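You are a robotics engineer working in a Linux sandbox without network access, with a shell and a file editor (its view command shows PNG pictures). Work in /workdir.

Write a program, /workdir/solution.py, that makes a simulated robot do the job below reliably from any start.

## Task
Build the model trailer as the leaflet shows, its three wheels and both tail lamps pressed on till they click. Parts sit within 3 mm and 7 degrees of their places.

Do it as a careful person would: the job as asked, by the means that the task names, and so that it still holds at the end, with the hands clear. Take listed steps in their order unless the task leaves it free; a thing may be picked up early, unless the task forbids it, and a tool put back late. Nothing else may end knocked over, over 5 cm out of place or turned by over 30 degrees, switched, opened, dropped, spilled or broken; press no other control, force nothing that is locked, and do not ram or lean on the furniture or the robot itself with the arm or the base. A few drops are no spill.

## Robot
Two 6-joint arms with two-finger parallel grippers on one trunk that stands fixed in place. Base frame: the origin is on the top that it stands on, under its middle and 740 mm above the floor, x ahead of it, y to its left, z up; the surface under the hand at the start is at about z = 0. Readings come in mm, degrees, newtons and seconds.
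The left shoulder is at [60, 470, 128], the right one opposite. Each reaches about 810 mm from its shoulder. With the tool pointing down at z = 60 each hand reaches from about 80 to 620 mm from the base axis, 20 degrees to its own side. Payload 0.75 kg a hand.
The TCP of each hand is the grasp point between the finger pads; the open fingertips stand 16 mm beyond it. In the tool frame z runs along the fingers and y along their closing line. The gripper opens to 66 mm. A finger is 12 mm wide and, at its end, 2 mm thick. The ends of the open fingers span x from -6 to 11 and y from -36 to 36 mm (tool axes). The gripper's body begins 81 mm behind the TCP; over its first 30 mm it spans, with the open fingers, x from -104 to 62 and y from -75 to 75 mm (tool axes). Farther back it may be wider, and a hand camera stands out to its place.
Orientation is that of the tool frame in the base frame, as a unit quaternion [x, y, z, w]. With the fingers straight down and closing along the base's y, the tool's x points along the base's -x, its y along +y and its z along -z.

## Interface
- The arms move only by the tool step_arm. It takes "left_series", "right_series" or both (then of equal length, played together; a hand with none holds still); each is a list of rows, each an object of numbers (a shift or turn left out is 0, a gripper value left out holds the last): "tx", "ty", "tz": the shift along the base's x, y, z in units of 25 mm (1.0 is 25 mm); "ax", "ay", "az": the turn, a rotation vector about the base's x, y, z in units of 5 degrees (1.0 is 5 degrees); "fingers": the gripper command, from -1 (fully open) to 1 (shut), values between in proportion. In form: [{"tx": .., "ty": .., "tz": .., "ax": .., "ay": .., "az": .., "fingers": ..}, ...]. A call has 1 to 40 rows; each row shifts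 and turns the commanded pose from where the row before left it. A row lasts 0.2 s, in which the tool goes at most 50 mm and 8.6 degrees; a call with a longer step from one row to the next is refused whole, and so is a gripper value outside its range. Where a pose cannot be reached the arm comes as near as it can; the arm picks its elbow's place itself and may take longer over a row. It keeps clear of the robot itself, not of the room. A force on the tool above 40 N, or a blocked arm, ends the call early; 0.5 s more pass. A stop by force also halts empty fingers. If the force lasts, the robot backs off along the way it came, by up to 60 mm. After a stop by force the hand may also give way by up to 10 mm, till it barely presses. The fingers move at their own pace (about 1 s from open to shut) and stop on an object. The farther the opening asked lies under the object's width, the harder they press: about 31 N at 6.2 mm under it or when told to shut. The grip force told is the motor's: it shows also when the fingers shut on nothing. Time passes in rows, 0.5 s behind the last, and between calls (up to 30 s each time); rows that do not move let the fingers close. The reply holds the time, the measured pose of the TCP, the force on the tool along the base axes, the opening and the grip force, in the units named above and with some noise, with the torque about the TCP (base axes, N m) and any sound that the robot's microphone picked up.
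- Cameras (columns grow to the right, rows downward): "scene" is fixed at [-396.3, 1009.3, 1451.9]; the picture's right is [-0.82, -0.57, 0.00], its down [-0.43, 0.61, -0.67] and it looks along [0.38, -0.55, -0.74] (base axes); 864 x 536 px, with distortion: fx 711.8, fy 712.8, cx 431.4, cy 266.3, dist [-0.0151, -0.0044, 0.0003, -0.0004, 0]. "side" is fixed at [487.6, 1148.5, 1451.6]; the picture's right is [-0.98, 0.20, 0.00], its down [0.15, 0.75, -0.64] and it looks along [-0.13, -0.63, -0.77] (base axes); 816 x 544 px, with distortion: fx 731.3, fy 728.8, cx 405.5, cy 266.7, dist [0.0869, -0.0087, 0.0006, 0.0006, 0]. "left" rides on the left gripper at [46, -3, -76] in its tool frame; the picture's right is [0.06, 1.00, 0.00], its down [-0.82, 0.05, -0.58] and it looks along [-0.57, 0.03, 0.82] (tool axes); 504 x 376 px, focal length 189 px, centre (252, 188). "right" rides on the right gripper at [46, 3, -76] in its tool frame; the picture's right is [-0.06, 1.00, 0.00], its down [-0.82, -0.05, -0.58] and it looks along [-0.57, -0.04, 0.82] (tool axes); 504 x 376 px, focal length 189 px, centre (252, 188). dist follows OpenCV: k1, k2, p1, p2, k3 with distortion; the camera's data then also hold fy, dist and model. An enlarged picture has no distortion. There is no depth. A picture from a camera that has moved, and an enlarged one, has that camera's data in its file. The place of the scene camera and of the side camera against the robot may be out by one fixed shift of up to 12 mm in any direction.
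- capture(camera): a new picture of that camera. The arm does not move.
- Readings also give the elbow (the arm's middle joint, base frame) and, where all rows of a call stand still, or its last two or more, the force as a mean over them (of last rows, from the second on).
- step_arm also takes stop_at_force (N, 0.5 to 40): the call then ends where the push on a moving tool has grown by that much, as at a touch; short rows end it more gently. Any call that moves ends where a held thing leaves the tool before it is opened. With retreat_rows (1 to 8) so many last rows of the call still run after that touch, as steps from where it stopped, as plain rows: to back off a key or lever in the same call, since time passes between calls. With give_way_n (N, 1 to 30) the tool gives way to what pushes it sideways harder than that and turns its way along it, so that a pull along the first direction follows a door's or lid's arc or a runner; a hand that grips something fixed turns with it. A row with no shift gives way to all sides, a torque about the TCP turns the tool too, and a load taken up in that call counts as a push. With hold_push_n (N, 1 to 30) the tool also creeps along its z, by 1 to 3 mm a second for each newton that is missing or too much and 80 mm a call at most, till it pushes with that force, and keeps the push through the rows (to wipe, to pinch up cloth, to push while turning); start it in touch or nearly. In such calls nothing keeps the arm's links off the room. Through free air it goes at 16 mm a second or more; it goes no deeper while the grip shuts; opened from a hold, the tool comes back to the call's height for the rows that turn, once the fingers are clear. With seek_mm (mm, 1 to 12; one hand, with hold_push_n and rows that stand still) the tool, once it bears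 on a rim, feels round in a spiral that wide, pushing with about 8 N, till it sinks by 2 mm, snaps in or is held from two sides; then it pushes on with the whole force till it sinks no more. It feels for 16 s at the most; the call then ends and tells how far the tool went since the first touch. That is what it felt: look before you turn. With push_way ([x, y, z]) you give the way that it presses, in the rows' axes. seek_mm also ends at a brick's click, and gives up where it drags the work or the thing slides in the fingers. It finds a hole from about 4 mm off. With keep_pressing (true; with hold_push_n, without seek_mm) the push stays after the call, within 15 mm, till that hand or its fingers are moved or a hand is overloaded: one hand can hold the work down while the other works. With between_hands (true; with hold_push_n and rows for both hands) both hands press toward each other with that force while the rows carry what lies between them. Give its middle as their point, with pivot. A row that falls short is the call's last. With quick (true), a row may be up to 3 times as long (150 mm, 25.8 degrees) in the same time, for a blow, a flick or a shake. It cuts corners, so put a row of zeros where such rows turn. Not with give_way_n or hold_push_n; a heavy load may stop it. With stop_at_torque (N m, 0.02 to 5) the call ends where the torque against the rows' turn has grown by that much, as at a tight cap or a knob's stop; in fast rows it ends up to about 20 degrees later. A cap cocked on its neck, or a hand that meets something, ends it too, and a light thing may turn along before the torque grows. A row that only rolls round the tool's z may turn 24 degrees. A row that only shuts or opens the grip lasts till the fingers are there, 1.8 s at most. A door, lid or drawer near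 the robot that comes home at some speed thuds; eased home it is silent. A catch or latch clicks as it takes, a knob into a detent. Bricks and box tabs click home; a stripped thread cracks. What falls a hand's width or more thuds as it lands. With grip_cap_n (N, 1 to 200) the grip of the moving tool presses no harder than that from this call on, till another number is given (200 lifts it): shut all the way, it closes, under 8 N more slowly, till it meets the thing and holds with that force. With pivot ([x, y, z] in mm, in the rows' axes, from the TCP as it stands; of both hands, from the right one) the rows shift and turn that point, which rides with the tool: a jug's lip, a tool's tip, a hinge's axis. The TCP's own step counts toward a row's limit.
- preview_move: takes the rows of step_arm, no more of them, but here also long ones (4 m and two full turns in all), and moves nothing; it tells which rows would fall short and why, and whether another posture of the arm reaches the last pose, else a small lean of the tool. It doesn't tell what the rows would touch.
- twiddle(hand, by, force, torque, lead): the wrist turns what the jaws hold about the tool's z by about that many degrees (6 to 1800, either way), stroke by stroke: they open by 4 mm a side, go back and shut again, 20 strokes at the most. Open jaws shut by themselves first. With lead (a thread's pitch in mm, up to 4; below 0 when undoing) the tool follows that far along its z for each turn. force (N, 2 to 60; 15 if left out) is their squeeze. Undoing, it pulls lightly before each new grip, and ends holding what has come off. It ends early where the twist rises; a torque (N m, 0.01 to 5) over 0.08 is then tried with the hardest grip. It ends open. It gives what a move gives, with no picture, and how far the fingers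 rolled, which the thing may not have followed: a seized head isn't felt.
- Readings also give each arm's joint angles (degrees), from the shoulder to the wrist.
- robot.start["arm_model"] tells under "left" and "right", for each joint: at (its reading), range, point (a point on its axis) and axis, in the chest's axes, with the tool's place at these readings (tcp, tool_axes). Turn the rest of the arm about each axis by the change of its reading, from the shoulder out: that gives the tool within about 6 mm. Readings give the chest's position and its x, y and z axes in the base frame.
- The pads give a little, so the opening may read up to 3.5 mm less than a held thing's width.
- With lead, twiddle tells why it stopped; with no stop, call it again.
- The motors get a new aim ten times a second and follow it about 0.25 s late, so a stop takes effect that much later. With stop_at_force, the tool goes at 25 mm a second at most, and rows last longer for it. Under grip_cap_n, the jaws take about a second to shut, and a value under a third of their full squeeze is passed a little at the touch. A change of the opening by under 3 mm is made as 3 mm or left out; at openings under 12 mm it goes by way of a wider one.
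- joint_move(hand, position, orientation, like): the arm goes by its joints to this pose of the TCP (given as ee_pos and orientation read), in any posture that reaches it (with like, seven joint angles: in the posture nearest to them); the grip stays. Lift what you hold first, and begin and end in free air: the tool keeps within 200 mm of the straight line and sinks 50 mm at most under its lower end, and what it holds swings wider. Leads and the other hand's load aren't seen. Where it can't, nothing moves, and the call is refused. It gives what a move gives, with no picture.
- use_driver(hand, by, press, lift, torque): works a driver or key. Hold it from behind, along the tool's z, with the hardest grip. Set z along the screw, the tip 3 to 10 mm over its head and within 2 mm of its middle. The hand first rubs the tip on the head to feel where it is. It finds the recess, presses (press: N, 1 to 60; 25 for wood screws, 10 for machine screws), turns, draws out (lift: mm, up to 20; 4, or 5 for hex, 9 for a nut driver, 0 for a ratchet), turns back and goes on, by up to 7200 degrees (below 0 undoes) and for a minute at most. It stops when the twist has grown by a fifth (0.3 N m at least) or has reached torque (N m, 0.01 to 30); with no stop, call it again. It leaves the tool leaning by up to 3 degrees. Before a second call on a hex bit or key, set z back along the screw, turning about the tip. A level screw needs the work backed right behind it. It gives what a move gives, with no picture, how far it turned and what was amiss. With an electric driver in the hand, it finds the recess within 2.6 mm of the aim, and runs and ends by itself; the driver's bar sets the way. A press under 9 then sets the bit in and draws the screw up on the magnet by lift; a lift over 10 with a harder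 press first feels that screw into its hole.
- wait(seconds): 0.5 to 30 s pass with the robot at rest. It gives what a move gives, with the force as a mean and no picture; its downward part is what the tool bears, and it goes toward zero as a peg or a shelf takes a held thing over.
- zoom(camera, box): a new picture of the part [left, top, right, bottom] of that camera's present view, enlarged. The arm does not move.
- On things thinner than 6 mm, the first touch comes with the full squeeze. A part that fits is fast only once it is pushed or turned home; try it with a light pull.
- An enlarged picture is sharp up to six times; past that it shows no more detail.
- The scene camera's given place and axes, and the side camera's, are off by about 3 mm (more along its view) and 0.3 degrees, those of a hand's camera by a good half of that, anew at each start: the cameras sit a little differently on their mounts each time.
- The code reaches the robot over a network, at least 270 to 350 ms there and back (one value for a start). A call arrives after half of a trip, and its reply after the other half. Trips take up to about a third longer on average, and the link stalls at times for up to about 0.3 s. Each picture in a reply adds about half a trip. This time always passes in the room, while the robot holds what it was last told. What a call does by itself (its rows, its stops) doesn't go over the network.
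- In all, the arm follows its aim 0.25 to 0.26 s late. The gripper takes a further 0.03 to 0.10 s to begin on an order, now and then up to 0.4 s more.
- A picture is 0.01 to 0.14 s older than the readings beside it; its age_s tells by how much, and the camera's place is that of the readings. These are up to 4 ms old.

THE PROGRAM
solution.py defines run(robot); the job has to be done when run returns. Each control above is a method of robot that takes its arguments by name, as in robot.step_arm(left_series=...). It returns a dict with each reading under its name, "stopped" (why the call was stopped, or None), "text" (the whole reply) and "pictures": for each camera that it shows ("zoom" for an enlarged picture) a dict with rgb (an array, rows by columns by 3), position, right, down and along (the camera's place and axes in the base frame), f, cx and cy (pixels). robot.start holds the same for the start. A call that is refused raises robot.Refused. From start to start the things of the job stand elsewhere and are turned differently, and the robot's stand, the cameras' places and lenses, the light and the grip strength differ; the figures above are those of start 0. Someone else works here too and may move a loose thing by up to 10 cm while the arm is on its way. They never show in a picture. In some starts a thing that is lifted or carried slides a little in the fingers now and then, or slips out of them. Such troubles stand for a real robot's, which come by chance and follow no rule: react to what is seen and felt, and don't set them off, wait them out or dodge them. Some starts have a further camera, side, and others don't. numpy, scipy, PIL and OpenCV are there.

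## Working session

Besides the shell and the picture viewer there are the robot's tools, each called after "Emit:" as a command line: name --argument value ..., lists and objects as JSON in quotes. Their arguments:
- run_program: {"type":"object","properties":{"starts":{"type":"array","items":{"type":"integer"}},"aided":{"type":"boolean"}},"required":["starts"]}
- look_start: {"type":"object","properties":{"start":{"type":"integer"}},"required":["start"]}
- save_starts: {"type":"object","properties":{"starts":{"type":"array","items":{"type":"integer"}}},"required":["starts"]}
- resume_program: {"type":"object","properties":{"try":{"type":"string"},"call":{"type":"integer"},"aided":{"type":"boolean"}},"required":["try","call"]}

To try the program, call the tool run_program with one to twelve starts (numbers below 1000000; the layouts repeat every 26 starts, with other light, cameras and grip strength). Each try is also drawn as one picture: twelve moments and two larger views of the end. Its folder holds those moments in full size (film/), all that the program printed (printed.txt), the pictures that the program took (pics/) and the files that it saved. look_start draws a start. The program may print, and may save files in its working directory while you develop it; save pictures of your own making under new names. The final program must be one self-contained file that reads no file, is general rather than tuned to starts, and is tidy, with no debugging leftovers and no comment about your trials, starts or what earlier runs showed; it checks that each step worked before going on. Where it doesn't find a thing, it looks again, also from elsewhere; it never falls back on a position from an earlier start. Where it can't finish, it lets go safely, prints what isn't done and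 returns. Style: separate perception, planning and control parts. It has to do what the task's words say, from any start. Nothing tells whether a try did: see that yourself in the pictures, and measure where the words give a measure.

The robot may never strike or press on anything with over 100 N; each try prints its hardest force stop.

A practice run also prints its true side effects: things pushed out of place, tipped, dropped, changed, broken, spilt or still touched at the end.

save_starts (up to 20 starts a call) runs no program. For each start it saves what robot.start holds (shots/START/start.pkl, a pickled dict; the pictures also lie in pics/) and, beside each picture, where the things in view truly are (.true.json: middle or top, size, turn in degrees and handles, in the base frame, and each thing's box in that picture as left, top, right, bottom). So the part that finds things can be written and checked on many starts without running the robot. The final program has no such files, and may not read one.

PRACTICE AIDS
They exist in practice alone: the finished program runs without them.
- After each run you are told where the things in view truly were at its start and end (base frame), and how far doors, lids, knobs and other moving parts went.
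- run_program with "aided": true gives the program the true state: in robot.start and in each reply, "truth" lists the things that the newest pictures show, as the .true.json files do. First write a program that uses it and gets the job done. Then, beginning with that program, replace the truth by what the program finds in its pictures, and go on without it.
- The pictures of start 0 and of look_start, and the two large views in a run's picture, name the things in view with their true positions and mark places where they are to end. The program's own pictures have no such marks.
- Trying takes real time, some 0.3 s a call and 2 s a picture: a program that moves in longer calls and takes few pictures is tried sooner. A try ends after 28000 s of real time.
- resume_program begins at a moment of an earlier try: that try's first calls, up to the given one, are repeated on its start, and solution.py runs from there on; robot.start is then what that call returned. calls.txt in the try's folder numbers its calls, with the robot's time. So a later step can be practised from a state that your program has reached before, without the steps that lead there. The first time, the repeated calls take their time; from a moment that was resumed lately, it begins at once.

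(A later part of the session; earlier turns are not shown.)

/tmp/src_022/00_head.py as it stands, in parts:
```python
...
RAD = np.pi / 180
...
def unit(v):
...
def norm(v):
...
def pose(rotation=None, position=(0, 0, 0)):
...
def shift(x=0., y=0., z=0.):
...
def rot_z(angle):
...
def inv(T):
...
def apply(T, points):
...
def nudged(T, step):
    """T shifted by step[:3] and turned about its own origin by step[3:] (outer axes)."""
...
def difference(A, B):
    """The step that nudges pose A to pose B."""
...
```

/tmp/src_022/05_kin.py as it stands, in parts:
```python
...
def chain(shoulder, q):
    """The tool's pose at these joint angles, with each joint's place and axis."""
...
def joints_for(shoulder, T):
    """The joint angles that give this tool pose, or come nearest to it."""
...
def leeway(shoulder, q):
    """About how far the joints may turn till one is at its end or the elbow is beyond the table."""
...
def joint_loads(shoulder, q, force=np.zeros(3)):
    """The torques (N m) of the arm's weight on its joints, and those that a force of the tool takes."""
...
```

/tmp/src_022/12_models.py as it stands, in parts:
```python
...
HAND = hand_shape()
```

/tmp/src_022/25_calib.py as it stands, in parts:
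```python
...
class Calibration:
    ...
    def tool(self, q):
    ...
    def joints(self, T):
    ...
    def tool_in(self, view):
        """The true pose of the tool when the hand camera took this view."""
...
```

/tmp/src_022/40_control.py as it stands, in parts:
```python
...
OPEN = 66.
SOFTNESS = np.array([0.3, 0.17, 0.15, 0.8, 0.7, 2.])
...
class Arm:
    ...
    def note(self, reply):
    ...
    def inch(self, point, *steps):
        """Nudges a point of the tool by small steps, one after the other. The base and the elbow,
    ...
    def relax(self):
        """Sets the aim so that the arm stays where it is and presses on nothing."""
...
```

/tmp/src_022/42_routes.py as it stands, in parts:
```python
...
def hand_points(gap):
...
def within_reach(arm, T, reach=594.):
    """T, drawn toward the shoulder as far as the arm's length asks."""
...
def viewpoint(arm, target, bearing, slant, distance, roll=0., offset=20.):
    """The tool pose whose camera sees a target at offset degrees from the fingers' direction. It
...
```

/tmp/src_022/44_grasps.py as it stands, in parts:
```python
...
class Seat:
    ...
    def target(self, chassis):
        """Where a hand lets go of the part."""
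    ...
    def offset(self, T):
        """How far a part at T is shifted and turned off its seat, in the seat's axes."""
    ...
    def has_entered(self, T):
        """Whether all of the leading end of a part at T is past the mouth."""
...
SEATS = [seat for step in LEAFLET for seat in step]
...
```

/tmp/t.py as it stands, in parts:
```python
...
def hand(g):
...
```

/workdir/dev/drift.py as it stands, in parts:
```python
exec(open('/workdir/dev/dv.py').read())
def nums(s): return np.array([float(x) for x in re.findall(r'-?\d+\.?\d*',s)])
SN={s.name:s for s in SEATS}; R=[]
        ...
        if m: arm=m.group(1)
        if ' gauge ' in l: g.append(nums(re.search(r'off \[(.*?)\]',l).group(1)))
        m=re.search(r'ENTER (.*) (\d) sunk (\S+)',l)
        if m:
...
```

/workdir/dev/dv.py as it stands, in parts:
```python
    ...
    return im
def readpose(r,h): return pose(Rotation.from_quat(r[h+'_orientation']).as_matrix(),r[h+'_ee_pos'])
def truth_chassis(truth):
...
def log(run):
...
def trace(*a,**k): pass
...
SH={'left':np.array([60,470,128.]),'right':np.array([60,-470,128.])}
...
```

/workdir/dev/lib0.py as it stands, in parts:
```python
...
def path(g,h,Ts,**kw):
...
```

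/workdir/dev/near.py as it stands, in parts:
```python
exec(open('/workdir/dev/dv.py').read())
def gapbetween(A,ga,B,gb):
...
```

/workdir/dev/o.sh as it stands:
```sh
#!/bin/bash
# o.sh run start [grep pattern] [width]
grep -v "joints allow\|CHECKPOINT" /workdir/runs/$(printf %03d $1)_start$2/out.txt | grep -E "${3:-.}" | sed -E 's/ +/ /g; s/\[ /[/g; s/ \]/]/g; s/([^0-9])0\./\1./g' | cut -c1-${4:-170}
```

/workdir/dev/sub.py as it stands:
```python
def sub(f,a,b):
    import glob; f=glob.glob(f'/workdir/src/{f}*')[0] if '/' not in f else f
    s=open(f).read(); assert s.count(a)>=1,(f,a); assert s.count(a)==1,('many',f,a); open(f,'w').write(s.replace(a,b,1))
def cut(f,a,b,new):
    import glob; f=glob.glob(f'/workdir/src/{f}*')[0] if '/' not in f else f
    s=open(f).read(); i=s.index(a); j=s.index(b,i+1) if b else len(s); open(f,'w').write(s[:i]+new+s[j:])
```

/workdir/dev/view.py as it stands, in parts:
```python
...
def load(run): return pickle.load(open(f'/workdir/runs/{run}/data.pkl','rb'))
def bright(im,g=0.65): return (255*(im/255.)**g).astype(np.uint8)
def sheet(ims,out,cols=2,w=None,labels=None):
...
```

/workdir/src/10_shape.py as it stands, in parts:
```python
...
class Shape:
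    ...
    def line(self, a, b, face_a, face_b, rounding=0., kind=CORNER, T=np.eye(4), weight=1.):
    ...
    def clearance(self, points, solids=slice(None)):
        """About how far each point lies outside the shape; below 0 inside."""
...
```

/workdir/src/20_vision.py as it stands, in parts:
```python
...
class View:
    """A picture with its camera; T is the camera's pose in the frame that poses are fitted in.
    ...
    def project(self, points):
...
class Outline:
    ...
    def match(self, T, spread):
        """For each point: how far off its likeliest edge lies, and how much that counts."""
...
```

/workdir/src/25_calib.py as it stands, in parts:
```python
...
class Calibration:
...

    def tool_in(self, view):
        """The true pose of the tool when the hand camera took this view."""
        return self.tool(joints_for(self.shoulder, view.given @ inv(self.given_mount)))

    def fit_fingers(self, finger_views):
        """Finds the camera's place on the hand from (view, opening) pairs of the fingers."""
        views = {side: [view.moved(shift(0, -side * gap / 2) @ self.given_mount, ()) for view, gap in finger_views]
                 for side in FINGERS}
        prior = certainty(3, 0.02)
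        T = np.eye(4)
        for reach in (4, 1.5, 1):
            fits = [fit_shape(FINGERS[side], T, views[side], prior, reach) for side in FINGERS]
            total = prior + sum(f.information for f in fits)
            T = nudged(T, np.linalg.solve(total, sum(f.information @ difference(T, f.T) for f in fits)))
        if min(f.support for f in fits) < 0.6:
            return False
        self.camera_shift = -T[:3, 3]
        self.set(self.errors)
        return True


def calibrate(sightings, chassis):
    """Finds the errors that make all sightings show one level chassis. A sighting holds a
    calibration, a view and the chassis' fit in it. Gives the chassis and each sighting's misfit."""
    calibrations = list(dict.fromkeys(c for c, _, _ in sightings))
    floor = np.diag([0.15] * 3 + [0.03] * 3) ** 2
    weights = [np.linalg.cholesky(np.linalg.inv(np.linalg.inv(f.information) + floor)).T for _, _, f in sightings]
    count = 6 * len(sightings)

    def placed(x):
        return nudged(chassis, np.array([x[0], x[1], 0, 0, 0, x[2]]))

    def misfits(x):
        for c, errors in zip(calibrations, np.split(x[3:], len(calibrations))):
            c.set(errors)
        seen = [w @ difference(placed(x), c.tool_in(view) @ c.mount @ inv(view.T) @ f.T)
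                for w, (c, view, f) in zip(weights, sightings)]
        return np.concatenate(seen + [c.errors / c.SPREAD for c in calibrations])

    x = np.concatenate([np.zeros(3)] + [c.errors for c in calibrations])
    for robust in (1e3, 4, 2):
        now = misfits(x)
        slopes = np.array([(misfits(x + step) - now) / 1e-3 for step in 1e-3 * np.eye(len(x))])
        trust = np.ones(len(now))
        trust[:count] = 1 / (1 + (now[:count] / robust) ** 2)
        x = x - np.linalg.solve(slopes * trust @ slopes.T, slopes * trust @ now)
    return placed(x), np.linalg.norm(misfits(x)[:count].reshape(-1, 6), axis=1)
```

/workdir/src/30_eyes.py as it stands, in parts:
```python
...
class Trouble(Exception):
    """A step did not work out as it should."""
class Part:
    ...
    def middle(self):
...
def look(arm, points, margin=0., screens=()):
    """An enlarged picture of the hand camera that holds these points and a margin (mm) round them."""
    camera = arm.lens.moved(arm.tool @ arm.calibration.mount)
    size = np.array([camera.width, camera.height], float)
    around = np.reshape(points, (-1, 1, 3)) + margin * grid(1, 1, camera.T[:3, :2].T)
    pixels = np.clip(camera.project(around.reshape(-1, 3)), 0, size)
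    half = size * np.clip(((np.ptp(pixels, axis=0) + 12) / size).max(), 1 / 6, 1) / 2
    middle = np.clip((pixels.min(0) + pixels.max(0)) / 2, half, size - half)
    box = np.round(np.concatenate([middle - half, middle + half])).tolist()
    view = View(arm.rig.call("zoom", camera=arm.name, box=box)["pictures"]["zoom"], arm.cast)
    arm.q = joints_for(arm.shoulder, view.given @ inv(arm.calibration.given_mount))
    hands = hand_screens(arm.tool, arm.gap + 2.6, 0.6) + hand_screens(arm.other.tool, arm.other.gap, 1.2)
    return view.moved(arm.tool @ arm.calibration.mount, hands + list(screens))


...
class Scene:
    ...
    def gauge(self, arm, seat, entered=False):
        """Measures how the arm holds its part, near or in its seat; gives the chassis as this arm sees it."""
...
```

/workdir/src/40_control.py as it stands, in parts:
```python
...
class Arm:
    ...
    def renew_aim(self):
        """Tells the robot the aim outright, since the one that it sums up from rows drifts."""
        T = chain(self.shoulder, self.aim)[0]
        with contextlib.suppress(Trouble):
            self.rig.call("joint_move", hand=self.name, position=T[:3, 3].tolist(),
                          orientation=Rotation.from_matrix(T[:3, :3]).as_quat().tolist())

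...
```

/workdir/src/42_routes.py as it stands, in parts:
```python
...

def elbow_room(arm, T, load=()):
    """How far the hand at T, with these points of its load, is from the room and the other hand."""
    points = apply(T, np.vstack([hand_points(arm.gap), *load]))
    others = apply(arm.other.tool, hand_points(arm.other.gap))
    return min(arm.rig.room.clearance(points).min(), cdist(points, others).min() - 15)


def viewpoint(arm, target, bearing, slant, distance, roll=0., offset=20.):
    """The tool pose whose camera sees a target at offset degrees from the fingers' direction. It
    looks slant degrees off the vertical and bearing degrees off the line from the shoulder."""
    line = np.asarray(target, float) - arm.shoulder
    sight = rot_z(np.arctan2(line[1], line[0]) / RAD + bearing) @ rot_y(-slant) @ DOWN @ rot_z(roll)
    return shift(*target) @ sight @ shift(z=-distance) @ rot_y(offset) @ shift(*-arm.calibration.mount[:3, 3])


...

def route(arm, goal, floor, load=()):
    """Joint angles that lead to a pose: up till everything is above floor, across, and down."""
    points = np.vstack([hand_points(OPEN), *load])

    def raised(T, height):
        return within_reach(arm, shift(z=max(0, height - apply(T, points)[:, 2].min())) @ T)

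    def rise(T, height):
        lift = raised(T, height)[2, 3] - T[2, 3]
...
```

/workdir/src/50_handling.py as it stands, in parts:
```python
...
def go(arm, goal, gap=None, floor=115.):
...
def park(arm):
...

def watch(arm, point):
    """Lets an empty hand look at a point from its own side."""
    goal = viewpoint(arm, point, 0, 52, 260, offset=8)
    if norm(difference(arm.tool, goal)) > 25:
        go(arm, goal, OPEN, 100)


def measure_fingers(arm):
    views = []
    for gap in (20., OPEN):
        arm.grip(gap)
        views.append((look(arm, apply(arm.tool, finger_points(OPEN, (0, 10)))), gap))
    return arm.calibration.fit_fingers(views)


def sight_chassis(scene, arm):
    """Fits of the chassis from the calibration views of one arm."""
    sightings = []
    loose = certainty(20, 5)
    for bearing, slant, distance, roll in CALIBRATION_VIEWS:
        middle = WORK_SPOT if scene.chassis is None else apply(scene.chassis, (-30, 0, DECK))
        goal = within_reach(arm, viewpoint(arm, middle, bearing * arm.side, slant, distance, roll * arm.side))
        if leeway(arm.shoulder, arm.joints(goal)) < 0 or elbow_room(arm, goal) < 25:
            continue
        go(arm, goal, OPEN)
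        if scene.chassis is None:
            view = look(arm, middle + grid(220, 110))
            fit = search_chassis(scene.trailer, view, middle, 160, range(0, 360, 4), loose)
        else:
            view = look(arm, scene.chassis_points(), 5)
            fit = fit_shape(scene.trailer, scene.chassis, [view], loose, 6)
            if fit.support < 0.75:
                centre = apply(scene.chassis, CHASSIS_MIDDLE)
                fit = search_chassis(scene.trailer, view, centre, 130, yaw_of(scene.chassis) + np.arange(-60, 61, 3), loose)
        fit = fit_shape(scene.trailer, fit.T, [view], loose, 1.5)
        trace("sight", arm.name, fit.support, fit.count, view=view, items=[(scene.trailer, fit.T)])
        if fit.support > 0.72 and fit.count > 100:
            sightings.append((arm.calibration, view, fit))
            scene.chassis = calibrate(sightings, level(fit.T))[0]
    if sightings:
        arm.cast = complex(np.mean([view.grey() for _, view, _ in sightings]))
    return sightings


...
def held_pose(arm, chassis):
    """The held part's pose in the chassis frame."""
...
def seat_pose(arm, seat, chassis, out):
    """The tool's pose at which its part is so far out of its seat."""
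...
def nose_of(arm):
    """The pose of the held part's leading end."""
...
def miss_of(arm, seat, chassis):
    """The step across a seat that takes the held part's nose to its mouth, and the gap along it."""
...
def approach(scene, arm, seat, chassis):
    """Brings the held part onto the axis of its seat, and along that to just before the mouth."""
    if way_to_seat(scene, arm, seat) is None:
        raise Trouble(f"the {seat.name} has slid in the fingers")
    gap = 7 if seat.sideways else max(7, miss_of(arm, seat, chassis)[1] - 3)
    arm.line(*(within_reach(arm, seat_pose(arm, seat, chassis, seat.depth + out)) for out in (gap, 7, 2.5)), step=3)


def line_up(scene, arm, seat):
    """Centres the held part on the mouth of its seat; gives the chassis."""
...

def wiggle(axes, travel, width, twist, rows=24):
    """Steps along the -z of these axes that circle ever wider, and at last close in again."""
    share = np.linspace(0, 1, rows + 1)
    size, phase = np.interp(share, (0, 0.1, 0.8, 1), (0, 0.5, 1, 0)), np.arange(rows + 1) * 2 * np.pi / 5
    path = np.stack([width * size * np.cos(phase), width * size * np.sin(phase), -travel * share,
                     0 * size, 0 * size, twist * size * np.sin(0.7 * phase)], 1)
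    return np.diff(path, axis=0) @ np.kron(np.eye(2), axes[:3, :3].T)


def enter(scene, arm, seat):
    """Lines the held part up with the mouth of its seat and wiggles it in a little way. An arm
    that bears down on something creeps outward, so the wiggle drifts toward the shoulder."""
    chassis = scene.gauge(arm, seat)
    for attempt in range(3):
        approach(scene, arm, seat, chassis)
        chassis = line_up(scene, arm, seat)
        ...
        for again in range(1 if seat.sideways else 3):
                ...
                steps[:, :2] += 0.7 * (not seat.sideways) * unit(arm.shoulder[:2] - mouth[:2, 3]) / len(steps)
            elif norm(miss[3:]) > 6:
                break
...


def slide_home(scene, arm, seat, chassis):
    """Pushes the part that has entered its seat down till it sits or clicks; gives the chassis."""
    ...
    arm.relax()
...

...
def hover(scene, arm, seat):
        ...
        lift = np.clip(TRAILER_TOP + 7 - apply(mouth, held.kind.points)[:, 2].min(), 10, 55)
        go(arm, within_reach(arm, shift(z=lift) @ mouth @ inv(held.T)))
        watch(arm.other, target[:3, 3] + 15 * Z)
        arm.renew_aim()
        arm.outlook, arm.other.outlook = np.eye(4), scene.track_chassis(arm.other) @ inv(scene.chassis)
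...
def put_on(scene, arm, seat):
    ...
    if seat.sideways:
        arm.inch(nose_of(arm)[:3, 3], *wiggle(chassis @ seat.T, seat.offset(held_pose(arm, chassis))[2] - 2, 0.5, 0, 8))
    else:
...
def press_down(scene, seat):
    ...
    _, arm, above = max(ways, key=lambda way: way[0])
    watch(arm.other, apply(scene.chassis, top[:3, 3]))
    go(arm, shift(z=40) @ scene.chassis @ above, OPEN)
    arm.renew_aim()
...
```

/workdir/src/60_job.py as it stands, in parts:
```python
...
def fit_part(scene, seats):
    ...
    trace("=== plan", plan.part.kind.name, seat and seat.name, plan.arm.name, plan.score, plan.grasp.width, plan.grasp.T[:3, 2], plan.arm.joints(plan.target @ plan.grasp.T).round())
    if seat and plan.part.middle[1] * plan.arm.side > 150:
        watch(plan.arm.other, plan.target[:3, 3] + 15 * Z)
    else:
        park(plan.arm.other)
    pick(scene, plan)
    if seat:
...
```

```bash
cd /workdir; cat > /tmp/e.py <<'E'
exec(open('/workdir/dev/sub.py').read())
sub('30','''    arm.q = joints_for(arm.shoulder, view.given @ inv(arm.calibration.given_mount))
''','')
cut('25','    def tool_in(self, view):','    def fit_fingers','')
sub('25','''A sighting holds a
    calibration, a view and the chassis' fit in it. Gives the chassis and each sighting's misfit."""''','''A sighting holds a calibration,
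    the joint angles, a view and the chassis' fit in it. Gives the chassis and each sighting's misfit."""''')
sub('25','list(dict.fromkeys(c for c, _, _ in sightings))','list(dict.fromkeys(c for c, *_ in sightings))')
sub('25','[0.15] * 3 + [0.03] * 3','[0.25] * 3 + [0.05] * 3')
sub('25','for _, _, f in sightings]','for *_, f in sightings]')
sub('25','c.tool_in(view) @','c.tool(q) @')
sub('25','(c, view, f) in zip','(c, q, view, f) in zip')
sub('50','sightings.append((arm.calibration, view, fit))','sightings.append((arm.calibration, arm.q, view, fit))')
sub('50','for _, view, _ in sightings]','for _, _, view, _ in sightings]')
cut('42','def elbow_room','def viewpoint','''def hands_apart(A, B):
    """How far two open hands at these poses are from each other."""
    points = hand_points(OPEN)
    bodies = [HAND.clearance(apply(T, points)).min() for T in (inv(A) @ B, inv(B) @ A)]
    return min(*bodies, cdist(apply(A, points), apply(B, points)).min() - 5)


def elbow_room(arm, T, load=()):
    """How far the hand at T, with these points of its load, is from the room and the other hand."""
    points = apply(T, np.vstack([hand_points(arm.gap), *load]))
    others = apply(arm.other.tool, hand_points(arm.other.gap))
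    return min(arm.rig.room.clearance(points).min(), cdist(points, others).min() - 5, hands_apart(T, arm.other.tool))


''')
sub('42','def route(arm, goal','''def lookout(arm, target, others):
    """A pose from which the hand sees a target from its own side, clear of the other hand at these poses."""
    poses = [viewpoint(arm, target, bearing, 52, distance, offset=8)
             for distance, bearing in ((260, 0), (275, 0), (290, 0), (305, 0), (290, 20), (290, -20), (330, 0), (360, 0))]
    return max(poses, key=lambda T: min(20, 20 + 5 * leeway(arm.shoulder, arm.joints(T)), *(hands_apart(T, U) for U in others)))


def route(arm, goal''')
cut('50','def watch(','def measure_fingers','''def watch(arm, point, *coming):
    """Lets an empty hand look at a point, out of the way of the other hand and of the poses that it will come to."""
    goal = lookout(arm, point, [arm.other.tool, *coming])
    if norm(difference(arm.tool, goal)) > 8:
        go(arm, goal, OPEN, 100)


''')
sub('50','''        go(arm, within_reach(arm, shift(z=lift) @ mouth @ inv(held.T)))
        watch(arm.other, target[:3, 3] + 15 * Z)
''','''        above, seated = within_reach(arm, shift(z=lift) @ mouth @ inv(held.T)), target @ inv(held.T)
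        watch(arm.other, target[:3, 3] + 15 * Z, above, seated, seated @ shift(z=-42))
        go(arm, above)
''')
sub('50','''    watch(arm.other, apply(scene.chassis, top[:3, 3]))
''','''    watch(arm.other, apply(scene.chassis, top[:3, 3]), scene.chassis @ above, shift(z=40) @ scene.chassis @ above)
''')
sub('60','''    if seat and plan.part.middle[1] * plan.arm.side > 150:
        watch(plan.arm.other, plan.target[:3, 3] + 15 * Z)
    else:
        park(plan.arm.other)
''','''    if plan.part.middle[1] * plan.arm.side < 150 or plan.arm.other.tool[1, 3] * plan.arm.side > -100:
        park(plan.arm.other)
''')
E
python /tmp/e.py; grep -n "given" src/* | grep -v given_mount; dev/o.sh 22 38 "ENTER right wheel|align|gauge" 120 | awk -F'[# ]' '$2>=160 && $2<=250' | grep -v align | cut -c1-100; python dev/drift.py 22
```

```text
src/20_vision.py:22:        self.given = pose(Rotation.from_matrix(axes).as_matrix(), picture["position"])
src/20_vision.py:23:        self.T = self.given
src/25_calib.py:7:    fingers and its camera sit off their given places."""
src/40_control.py:63:        self.calibration = Calibration(self.shoulder, inv(chain(self.shoulder, self.q)[0]) @ self.lens.given)
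#175 291s gauge .97 off [-2.43 -52.59 16.23 -.3 -.21 -.] inhand [-2.32 -. -.42 -.2 . -.12] [.89 .9] 
#180 299s gauge 1.03 off [.38 .25 12.45 .32 .03 .] inhand [-.08 -.05 .64 .03 -. .05] [.89 .88] moved
#185 308s gauge 1.06 off [-1.15 -2.89 11.11 -1.31 -1.49 -.] inhand [.05 -.01 -.22 .02 -. -.04] [.89 
#185 308s ENTER right wheel 0 sunk -.12 [-.75 4.54 -1.79]
#192 314s gauge 1.05 off [.39 -.55 12.87 -.04 .07 -.] inhand [-.04 -.01 .12 .01 -. -.02] [.9 .88] mo
#197 323s gauge 1.04 off [-1.73 -2.23 11.16 -1.55 -1.59 -.] inhand [.07 -.02 -.15 .1 -. .06] [.88 .8
#197 323s ENTER right wheel 3 sunk -.18 [-.8 4.12 -1.6]
#204 330s gauge 1.05 off [.8 -.83 13.46 .09 .25 -.] inhand [-.01 -.03 .12 .11 -. -.02] [.89 .88] mov
#209 333s gauge .89 off [.45 -.62 13.22 .4 .07 .] inhand [1.22 -.2 .79 .27 -. .33] [.9 .86] moved [.
#214 341s gauge 1.07 off [-1.64 -1.03 11.22 -1.65 -1.81 -.] inhand [-1.14 .17 -.9 -.2 . -.27] [.91 .
#214 341s ENTER right wheel 6 sunk -.24 [-.29 4.13 -1.57]
#234 380s gauge 1.03 off [1.81 -57.53 15.34 .13 -.17 .] inhand [.03 .02 -.03 .04 -. .02] [.91 .89] m
#239 389s gauge 1.04 off [1.73 1.11 13.61 .49 .25 -.] inhand [-.1 -.18 .14 .4 -. .04] [.9 .87] moved
#244 392s gauge 1.03 off [.55 -.44 13.84 .46 .06 .] inhand [.05 .08 -.02 -.18 . -.07] [.9 .88] moved
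#249 400s gauge 1.01 off [-2.5 -4.51 11.15 -1.59 -1.91 .] inhand [.07 -.02 -.04 -.01 -. .03] [.89 .8
#249 400s ENTER right wheel 0 sunk -.17 [-.32 4.47 -1.78]
jerry can   left   29 0 sunk  2.3  before  -0.5   0.1   0.0 after   1.5   0.1   0.0 gap -0.5
jerry can   right  38 0 sunk  1.7  before   0.3   0.7   0.0 after   2.0   0.3   0.0 gap 0.1
jerry can   right  40 0 sunk  2.9  before  -0.1   0.1   0.0 after   0.5   0.3   0.0 gap -0.4
roof rack   right  29 0 sunk  2.1  before  -0.3  -0.1   0.0 after   0.2   0.6   0.0 gap 1.6
roof rack   right  30 0 sunk  1.5  before  -0.3   0.6   0.0 after   0.8   0.6   0.0 gap 1.4
roof rack   right  33 0 sunk  2.1  before  -0.0   0.5   0.0 after   0.4   0.3   0.0 gap 1.2
roof rack   right  36 0 sunk  1.5  before   0.9   0.2   0.0 after  -0.3   0.7   0.0 gap 0.3
roof rack   right  38 0 sunk  0.3  before  -0.4   0.6   0.0 after   1.6   0.6   0.0 gap 2.0
roof rack   right  40 0 sunk  2.6  before   0.2   0.2   0.0 after   0.4  -0.1   0.0 gap 3.1
short board left   30 0 sunk  1.5  before   0.3   0.3   0.0 after   0.7  -0.0   0.0 gap 0.6
tail lamp   right  36 0 sunk  2.2  before  -0.5   0.4   0.0 after   0.4  -0.0   0.0 gap -0.6
tent case   right  30 0 sunk  2.0  before  -0.4  -0.1   0.0 after  -0.8  -0.4   0.0 gap -1.6
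tent case   right  36 0 sunk  2.2  before   0.8   0.6   0.0 after   0.6  -0.5   0.0 gap 0.8
tent case   right  40 0 sunk  1.9  before  -0.4   0.6   0.0 after   0.3  -0.6   0.0 gap -0.5
tool chest  right  29 0 sunk  1.9  before   0.1   0.1   0.0 after   0.5  -0.5   0.0 gap -0.4
tool chest  right  35 0 sunk  1.6  before   0.6   0.2   0.0 after   2.1  -0.2   0.0 gap 3.1
tool chest  right  35 0 sunk  1.8  before  -0.3  -0.1   0.0 after   2.4  -0.5   0.0 gap 1.3
tool chest  right  35 1 sunk  1.6  before   2.1  -0.2   0.0 after   0.7   0.3   0.0 gap -1.6
tool chest  right  35 1 sunk  1.8  before   2.4  -0.5   0.0 after   0.4   0.5   0.0 gap -1.8
tool chest  right  35 2 sunk  1.7  before   0.7   0.3   0.0 after   0.3   0.4   0.0 gap -1.6
tool chest  right  35 2 sunk  1.8  before   0.4   0.5   0.0 after   0.9   0.3   0.0 gap -1.8
tool chest  right  35 3 sunk  1.6  before  -0.0  -0.6   0.0 after   2.6  -1.3   0.0 gap 2.4
tool chest  right  35 3 sunk  1.7  before  -0.1   0.1   0.0 after   2.7  -0.6   0.0 gap 2.1
tool chest  right  35 4 sunk  1.5  before   2.6  -1.3   0.0 after   1.6  -0.1   0.0 gap -1.7
tool chest  right  35 4 sunk  1.5  before   2.7  -0.6   0.0 after   1.2  -0.1   0.0 gap -1.7
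tool chest  right  35 5 sunk  1.6  before   1.6  -0.1   0.0 after   0.5  -0.1   0.0 gap -1.5
tool chest  right  35 5 sunk  1.6  before   1.2  -0.1   0.0 after   1.3  -0.1   0.0 gap -1.5
tool chest  right  35 6 sunk  1.4  before   0.5  -1.9   0.0 after   0.6   0.4   0.0 gap 3.4
tool chest  right  35 6 sunk  1.6  before   0.1  -0.9   0.0 after   1.0   0.2   0.0 gap 1.7
tool chest  right  35 7 sunk  1.4  before   0.6   0.4   0.0 after   0.6   0.3   0.0 gap -1.4
tool chest  right  35 7 sunk  1.6  before   1.0   0.2   0.0 after   1.7  -0.0   0.0 gap -1.6
tool chest  right  35 8 sunk  1.5  before   0.6   0.3   0.0 after   1.3  -0.1   0.0 gap -1.4
tool chest  right  35 8 sunk  1.6  before   1.7  -0.0   0.0 after   0.8   0.2   0.0 gap -1.7
tool chest  right  36 0 sunk  2.6  before   0.1   0.0   0.0 after   0.4   0.3   0.0 gap 4.2
tool chest  right  37 0 sunk  2.4  before   0.3  -0.6   0.0 after   0.3   0.3   0.0 gap 2.6
tool chest  right  38 0 sunk  2.4  before   0.2  -0.3   0.0 after  -0.0   0.3   0.0 gap 1.3
tool chest  right  40 0 sunk  2.6  before   0.1   0.5   0.0 after  -0.0  -0.2   0.0 gap -0.2
wheel       left   38 0 sunk  1.0  before   0.1   0.7   0.0 after   1.0   0.2   0.0 gap 1.1
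wheelS      left   26 0 sunk -0.3  before   0.3   0.8  -0.1 after   0.8   2.4   3.8 gap 2.1
wheelS      left   26 0 sunk  0.4  before   0.0   0.0  -0.5 after  -0.3  -0.7  -0.0 gap 4.8
wheelS      left   26 3 sunk -0.2  before   0.0   0.1   0.4 after   0.6   1.9   1.4 gap 2.6
wheelS      left   29 0 sunk -0.2  before   0.1   0.3   0.2 after   0.6   1.7   1.6 gap 2.3
wheelS      left   29 3 sunk  1.2  before   0.2   0.5   0.3 after   0.2   0.7  -0.2 gap 3.1
wheelS      left   30 0 sunk  1.8  before   0.0   0.0  -0.9 after   0.1   0.2  -0.9 gap 4.1
wheelS      left   33 0 sunk  0.3  before   0.1   0.2   1.1 after   0.0   0.0   0.4 gap 3.3
wheelS      left   33 3 sunk  1.4  before  -0.3  -0.6  -0.3 after   0.0   0.0  -0.7 gap 1.1
wheelS      left   36 0 sunk -0.3  before  -0.1  -0.3   0.2 after   0.7   2.0   1.7 gap 2.7
wheelS      left   36 0 sunk  2.0  before   0.0   0.1   0.3 after   0.2   0.3  -0.5 gap 0.9
wheelS      left   36 3 sunk -0.1  before  -0.0  -0.1   0.4 after   0.5   1.4   1.1 gap 2.8
wheelS      left   37 0 sunk  1.9  before  -0.0  -0.1   0.4 after   0.0   0.0  -1.2 gap 6.3
wheelS      left   38 0 sunk -0.2  before  -0.2  -0.5   0.4 after   0.8   2.4   4.5 gap 2.8
wheelS      left   38 0 sunk -0.1  before  -0.1  -0.4  -0.2 after   0.4   1.1   2.9 gap 1.4
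wheelS      left   38 3 sunk -0.2  before  -0.1  -0.4   0.6 after   0.6   1.6   2.2 gap 1.9
wheelS      left   38 6 sunk -0.2  before  -0.1  -0.4   0.6 after   0.5   1.6   1.0 gap 2.2
wheelS      left   40 0 sunk  0.2  before   0.2   0.5   0.3 after   0.5   1.4   0.5 gap 2.7
wheelS      left   40 3 sunk -0.1  before  -0.0  -0.1   0.1 after   0.5   1.5   2.6 gap 1.6
wheelS      left   40 6 sunk -0.1  before   0.2   0.7   0.2 after  -0.1  -0.3   2.0 gap 2.7
left 0 3 [0.   0.36 0.   1.05 0.08 0.  ] [0.33 0.27 0.   0.34 0.09 0.  ]
left 1 62 [ 0.19 -0.06  0.   -0.06 -0.09  0.  ] [0.6  0.44 0.   0.35 0.27 0.  ]
right 0 35 [ 0.55 -0.    0.    0.86  0.04  0.  ] [0.88 0.57 0.   0.81 0.43 0.  ]
right 1 59 [ 0.2   0.1   0.   -0.07  0.06  0.  ] [0.65 0.39 0.   0.36 0.32 0.  ]
```

```bash
cd /workdir; cat > /tmp/t15.py <<'E'
exec(open('/workdir/dev/dv.py').read())
import collections
def nums(s): return np.array([float(x) for x in re.findall(r'-?\d+\.?\d*',s)])
SN={s.name:s for s in SEATS}; D=collections.defaultdict(list); I=collections.defaultdict(list); N=collections.Counter()
for f in sorted(sum([glob.glob(f'/workdir/runs/{int(r):03d}_start*/out.txt') for r in sys.argv[1:]],[])):
    g=[]
    for l in open(f).read().replace('\n     ',' ').split('\n'):
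        if ' gauge ' in l: g.append(nums(re.search(r'off \[(.*?)\]',l).group(1)))
        m=re.search(r'ENTER (.*) (\d) sunk (\S+)',l)
        if m:
            seat=SN[m.group(1)]; o=g[-1]; nose=o[:3]+np.cross(o[3:]*RAD,seat.kind.nose[0,2]*Z); N[seat.name]+=1
            if float(m.group(3))>3: D[seat.name].append(nose[:2])
        m=re.search(r'inspect (.*) \S+ off \[(.*?)\] \S+ \[(.*?)\]',l)
        if m: I[m.group(1)].append(nums(m.group(3))[:3])
for k in D: print('%-17s'%k,len(D[k]),'/',N[k],np.median(D[k],0),np.std(D[k],0),'seated',np.median(I[k],0),np.std(I[k],0)[:2])
E
python /tmp/t15.py 21 22; python dev/show.py 22_38:$(dev/o.sh 22 38 "^#(180|185|192) .*gauge" 400| sed -E 's/.*ov([0-9]+).*/\1/' | paste -sd,)
```

```text
left wheel        16 / 23 [-0.1   0.08] [0.11 0.21] seated [-0.07 -0.27  1.42] [0.18 0.48]
right wheel       16 / 35 [-0.04 -0.33] [0.11 0.14] seated [-0.08  0.28  1.18] [0.13 0.38]
left mudguard     16 / 16 [-0.12  0.22] [0.26 0.31] seated [ 0.11 -0.3  -0.14] [0.23 0.25]
right mudguard    18 / 19 [ 0.11 -0.18] [0.22 0.25] seated [ 0.04  0.28 -0.02] [0.27 0.27]
left tail lamp    15 / 20 [-0.03 -0.2 ] [0.21 0.22] seated [ 0.19  0.03 -0.06] [0.07 0.07]
right tail lamp   12 / 20 [0.17 0.21] [0.22 0.48] seated [ 0.11  0.   -0.01] [0.78 0.07]
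tool chest        15 / 39 [-0.08  0.29] [0.35 0.31] seated [-0.35  0.47  0.12] [0.28 0.29]
left jerry can    15 / 19 [-0.51  0.2 ] [0.35 0.38] seated [-0.21  0.13 -0.68] [0.25 0.34]
right jerry can   15 / 20 [0.06 0.01] [0.36 0.29] seated [ 0.12  0.12 -0.68] [0.25 0.26]
gas bottle        15 / 18 [-0.03 -0.44] [0.34 0.5 ] seated [-0.06  0.16  0.3 ] [0.17 0.33]
spare wheel       15 / 17 [-0.13  0.08] [0.21 0.2 ] seated [-0.04  0.01  0.42] [0.06 0.05]
left side board   16 / 16 [-0.19  0.26] [0.83 0.24] seated [ 0.25 -2.48  0.33] [1.25 0.8 ]
right side board  15 / 16 [0.08 0.02] [0.31 0.29] seated [0.29 0.11 0.06] [0.34 0.2 ]
front end board   16 / 21 [ 0.16 -0.  ] [0.37 0.31] seated [-0.27  1.21  0.14] [1.64 0.86]
rear end board    15 / 16 [ 0.04 -0.27] [0.54 0.2 ] seated [-0.13  0.1   0.19] [0.95 0.24]
roof rack         13 / 32 [-0.36 -0.22] [0.2  0.38] seated [ 0.03  0.46 -0.02] [0.24 0.44]
tent case         13 / 21 [-0.26 -0.03] [0.4  0.25] seated [0.12 0.02 0.16] [0.43 2.12]
```

View /tmp/v.png

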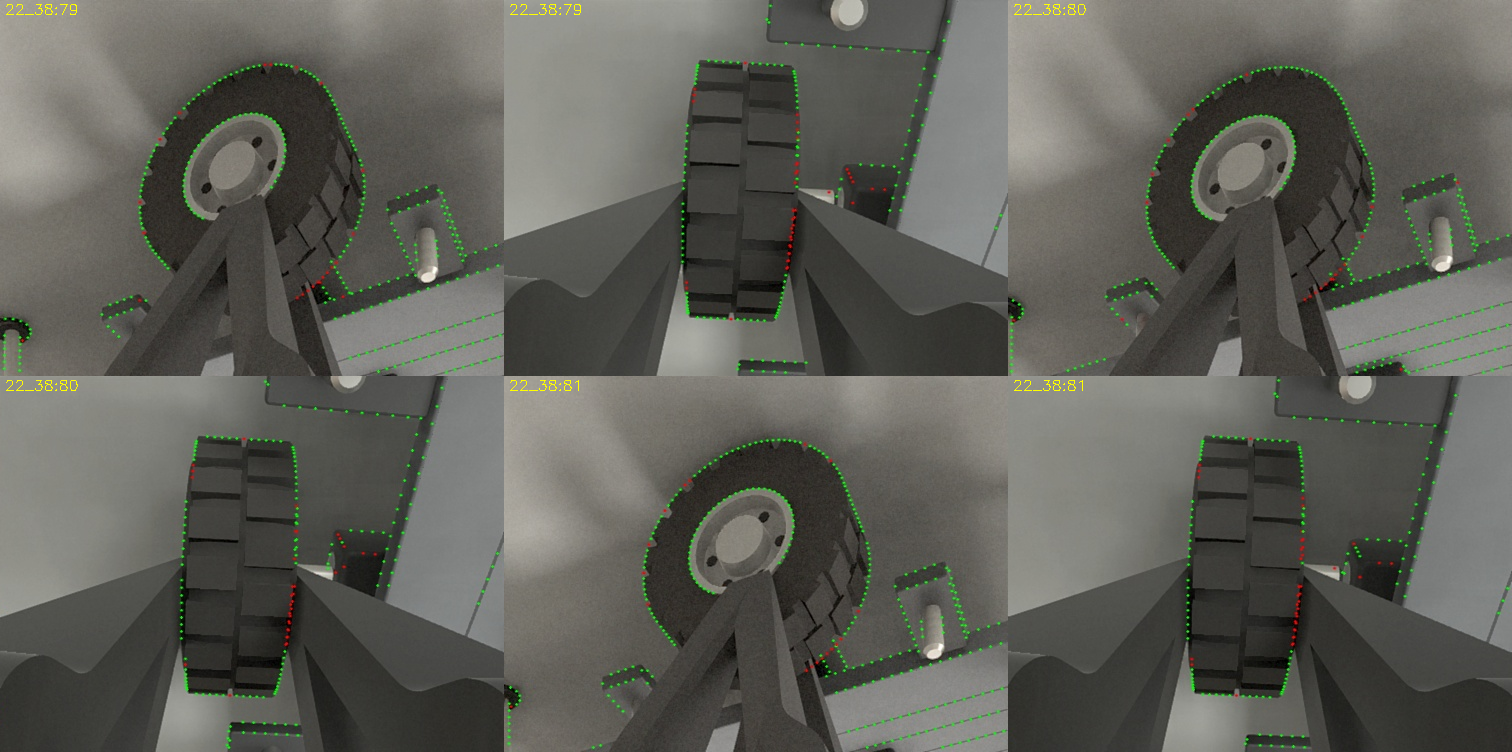

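```bash
cd /workdir; cat > /tmp/t16.py <<'E'
exec(open('/workdir/dev/dv.py').read())
for d in sorted(glob.glob('/workdir/runs/022_*')):
    run=os.path.basename(d); L=log(run); aim=None; A={}; Q={}; prev=None; P={}
    for k,t,kw,r in L:
        if t=='joint_move' and kw['hand']=='left': aim=pose(Rotation.from_quat(kw['orientation']).as_matrix(),kw['position'])
        for row in kw.get('left_series',[]): aim=nudged(aim,np.array([row.get(a,0) for a in("tx","ty","tz","ax","ay","az")])*np.repeat([25,5],3))
        A[k]=joints_for(SH['left'],aim); Q[k]=joints_for(SH['left'],readpose(r,'left')); P[k]=prev; prev=k
    for l in open(d+'/out.txt'):
        m=re.match(r'#(\d+) .*ENTER (\w+) wheel (\d) sunk (\S+)',l)
        if m and m.group(2)==sys.argv[1] and (int(run[-2:]) in(26,33,36,38,40)):
            k=int(m.group(1))-4; j=P[k]; dq=Q[k]-Q[j]; da=A[k]-A[j]
            lag=lambda i:A[i]-Q[i]+SOFTNESS*joint_loads(SH['left'],Q[i])[0]
            print(run[-2:],'%5s'%m.group(4),'dq',dq,'lag0',lag(j),'lag1',lag(k),'dz %.1f'%(chain(SH['left'],Q[k])[0]-chain(SH['left'],Q[j])[0])[2,3])
print(Q[k])
E
python /tmp/t16.py right | sed -E 's/ +/ /g; s/([^0-9])0\./\1./g';  python /tmp/t16.py left | sed -E 's/ +/ /g; s/([^0-9])0\./\1./g'
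```

```text
26 -.27 dq [-.17 -.61 .45 .41 1.82 -.16] lag0 [ .19 -.86 .45 .03 -.08 .31] lag1 [ .08 .65 -.58 .06 .35 -.11] dz 4.1
26 -.21 dq [-.11 -.22 .22 .61 1.72 .44] lag0 [ .29 -.94 .74 .08 -.24 .52] lag1 [ .12 .39 -.05 .16 .3 -.14] dz 1.5
26 5.05 dq [-.09 .38 -.79 .85 3.14 -.36] lag0 [-.01 1.22 -.51 -. .47 -.31] lag1 [ .08 .23 .27 .06 -.27 -.06] dz 1.3
33 6.76 dq [ .04 .19 -.39 .05 3.04 -.41] lag0 [ .02 .36 .42 -.08 -.14 .1 ] lag1 [-.01 .02 .8 . -.73 .08] dz .9
36 -.28 dq [-.09 -.75 1.16 .62 .96 .58] lag0 [ .38 -1.52 1.76 -.09 -1. .64] lag1 [.19 .18 .01 .06 .34 .26] dz 1.6
36 -.14 dq [-.22 -.18 .18 .97 1.59 .3 ] lag0 [ .31 -.94 .7 .11 -.17 .44] lag1 [ .25 .35 -.07 -.1 .56 .09] dz 1.0
36 5.76 dq [ .03 .17 -.25 .75 2.61 .2 ] lag0 [ .02 .95 -.14 -.11 .11 -.14] lag1 [-.01 .24 .11 .09 .1 .09] dz -.2
38 -.12 dq [-.12 -.25 -.16 .41 1.85 .1 ] lag0 [ .26 -.62 .02 .11 .12 .33] lag1 [ .09 .45 -.4 .41 .28 -.17] dz 3.3
38 -.18 dq [-.16 -.26 .16 .78 1.5 -.31] lag0 [ .23 -.98 .87 .18 -.57 .26] lag1 [ .11 .35 .13 .17 -.02 . ] dz 1.6
38 -.24 dq [-.2 .08 -.15 1.03 1.73 -.64] lag0 [ . -.27 -.21 .38 -.23 -.62] lag1 [ .2 .32 -.06 .13 .14 -.16] dz -.1
38 -.17 dq [-.16 -.05 -.73 1.1 2.56 -.55] lag0 [ .12 -.84 -.37 .3 .07 -.37] lag1 [ .28 .15 .36 .18 -.26 -.05] dz 4.2
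38 7.34 dq [ .03 .31 -.14 1.14 2.84 -.01] lag0 [ .11 .79 -.43 .03 .47 .16] lag1 [ .08 .58 -.3 .02 -.03 -.14] dz -2.1
40 .18 dq [-.05 -.27 .45 .37 1.52 .35] lag0 [ .22 -1.16 1.17 .06 -.58 .4 ] lag1 [-.01 .01 .13 .27 .21 . ] dz .3
40 -.08 dq [-.19 -.09 -.28 .75 1.67 -.21] lag0 [ .3 -.72 .3 .04 .01 .36] lag1 [ .21 .37 -.01 -.04 .33 -.13] dz 2.2
40 -.09 dq [-.2 -.22 .09 .4 1.46 .75] lag0 [ .32 -.95 .84 -.06 -.5 .58] lag1 [ .24 .25 .17 .16 .31 -.02] dz 1.6
40 5.71 dq [-.01 .32 -.12 .74 2.59 -.28] lag0 [ .05 1.24 -.19 .19 .14 -.3 ] lag1 [ .06 .49 -.08 .24 .1 -.2 ] dz -2.3
[-71.41 42.12 57.59 -1.39 82.43 -65.7 ]
26 .44 dq [ .12 -.02 -.02 -1.68 -2.41 .57] lag0 [ .04 -.47 -.18 -.37 -.02 .34] lag1 [-.08 .06 -.15 -.21 -.24 .1 ] dz .1
26 6.24 dq [-.14 -.14 .25 -1.61 -2.86 .42] lag0 [-.17 .54 -.05 -.28 -.09 .29] lag1 [-.03 .35 -.3 -.19 -.02 .32] dz -.2
33 .32 dq [ .04 .12 .05 -1.4 -2.4 .59] lag0 [-. -.61 -.05 -.06 .03 -.21] lag1 [-.04 .1 -.1 -.23 .03 .23] dz -.5
33 1.38 dq [ .17 .09 -.01 -1.1 -1.68 .23] lag0 [ .07 -.22 .05 -.22 .09 .26] lag1 [-.1 .03 .06 -.06 -.23 .27] dz .0
33 4.97 dq [ .21 .23 -.1 -1.43 -2.18 1.16] lag0 [-.02 .51 -.15 -.27 -.04 .43] lag1 [-.24 .28 -.05 -.29 -.15 .22] dz -.4
36 2.04 dq [ .04 .09 -.08 -1.08 -1.48 .4 ] lag0 [ .08 -.77 -.03 -.36 .18 .52] lag1 [ .04 -.11 .05 -.33 -.24 .46] dz .2
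36 4.35 dq [ .25 .15 -.02 -.6 -1.29 .36] lag0 [.09 .4 . .11 .25 .24] lag1 [-.16 .05 .03 -.14 .02 .13] dz -.6
38 5.51 dq [ .05 -.07 .21 -1.36 -2.23 .8 ] lag0 [-.03 .84 -.13 -.15 -.02 -.14] lag1 [-.07 .42 -.34 -.13 -.26 -.03] dz -.0
40 5.65 dq [-.02 -.04 .2 -.38 -1.91 .42] lag0 [-.07 .53 .07 .38 .1 -.59] lag1 [-.05 .21 -.14 -.05 .03 -.04] dz -.5
[-65.51 16.66 101.92 -1.88 59.27 115.77]
```

```bash
cd /workdir; cat > /tmp/e.py <<'E'
exec(open('/workdir/dev/sub.py').read())
sub('50','''    gap = 7 if seat.sideways else max(7, miss_of(arm, seat, chassis)[1] - 3)
    arm.line(*(within_reach(arm, seat_pose(arm, seat, chassis, seat.depth + out)) for out in (gap, 7, 2.5)), step=3)
''','''    gap = 7 if seat.sideways else max(7, miss_of(arm, seat, chassis)[1] - 3)
    chassis = shift(z=1.5 * seat.sideways) @ chassis
    arm.line(*(within_reach(arm, seat_pose(arm, seat, chassis, seat.depth + out)) for out in (gap, 7, 2.5)), step=3)
''')
cut('50','def wiggle(','def slide_home','''def wiggle(arm, seat, chassis, travel, width, drift=0., rows=24):
    """Steps into a seat that circle ever wider, and at last close in again. An arm that bears down
    on something creeps outward, so they drift toward the shoulder. At a seat in the side they swing
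    level and drift downward instead, which keeps the chassis from sliding away."""
    mouth, share = chassis @ seat.T, np.linspace(0, 1, rows + 1)
    size, phase = np.interp(share, (0, 0.1, 0.8, 1), (0, 0.5, 1, 0)), np.arange(rows + 1) * 2 * np.pi / 5
    twist = 0 if seat.kind.round else min(2, 0.6 * width / seat.kind.radius / RAD)
    path = np.stack([width * size * np.cos(phase), width * size * np.sin(phase) * (not seat.sideways), -travel * share,
                     0 * size, 0 * size, twist * size * np.sin(0.7 * phase)], 1) @ np.kron(np.eye(2), mouth[:3, :3].T)
    path[:, :3] += np.outer(drift * share, -2 * Z if seat.sideways else unit((arm.shoulder - mouth[:3, 3]) * (1, 1, 0)))
    return np.diff(path, axis=0)


def enter(scene, arm, seat):
    """Lines the held part up with the mouth of its seat and wiggles it in a little way; gives the chassis."""
    chassis = scene.gauge(arm, seat)
    for width in (1.2, 1.5, 1.8):
        approach(scene, arm, seat, chassis)
        chassis = line_up(scene, arm, seat)
        for again in range(3):
            miss, gap = miss_of(arm, seat, chassis)
            if not again:
                miss[:3] -= gap * (chassis @ seat.T)[:3, 2]
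            elif norm(miss[3:]) > 6:
                break
            travel, drift = (min(seat.depth, 7), 0.7) if not again else (4, 0.5) if seat.sideways else (1.5, 0)
            arm.inch(nose_of(arm)[:3, 3], miss / 2, miss / 2, *wiggle(arm, seat, chassis, travel, width, drift))
            chassis = scene.gauge(arm, seat)
            trace("ENTER", seat.name, round(10 * width - 12) + again, "sunk", -miss_of(arm, seat, chassis)[1], scene.note[2])
            if seat.has_entered(held_pose(arm, chassis)):
                return chassis
        arm.relax()
    arm.line(seat_pose(arm, seat, chassis, seat.depth + 7), step=3)
    raise Trouble(f"the {seat.name} would not go in")


''')
sub('50','elif norm(miss[3:]) > 6:','elif norm(miss[3:]) > (3.3 if seat.sideways else 6):')
sub('50','*wiggle(chassis @ seat.T, seat.offset(held_pose(arm, chassis))[2] - 2, 0.5, 0, 8))','*wiggle(arm, seat, chassis, seat.offset(held_pose(arm, chassis))[2] - 2, 0.5, rows=8))')
E
python /tmp/e.py; python dev/show.py 22_40:$(dev/o.sh 22 40 "survey right" | head -1 | sed -E 's/.*ov([0-9]+).*/\1/' | paste -sd,); python - <<'E'
exec(open('/workdir/dev/dv.py').read())
import json
from PIL import Image
ims=[np.array(Image.open('/tmp/v.png').convert('RGB'))]
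print(os.listdir('/workdir/shots'))
st=pickle.load(open('/workdir/shots/14/start.pkl','rb'))
for cam in ('scene','side'):
  if cam in st['pictures']:
    v=View(st['pictures'][cam])
    for side in (1,-1):
        c=v.project((60,470*side,40)); x,y=int(c[0]),int(c[1]); h=70; im=np.pad(v.rgb,((100,100),(100,100),(0,0)))[100+y-h:100+y+h,100+x-94:100+x+94]
        im=cv2.resize(bright(im),None,fx=4,fy=4,interpolation=cv2.INTER_CUBIC)
        for z in (0,94):
            for a in range(0,360,10):
                p=(v.project(apply(shift(60,470*side,z)@rot_z(a),104*X))-(x-94,y-h)+.5)*4; cv2.circle(im,(int(p[0]),int(p[1])),1,(0,255,0),-1)
        ims.append(im)
sheet(ims[1:],'/tmp/v.png',2)
E
```

```text
['3', '8', '5', '17', '9', '2', '11', '13', '6', '14', '19', '7', '0', '10', '18', '15', '12', '16', '4', '1']
```

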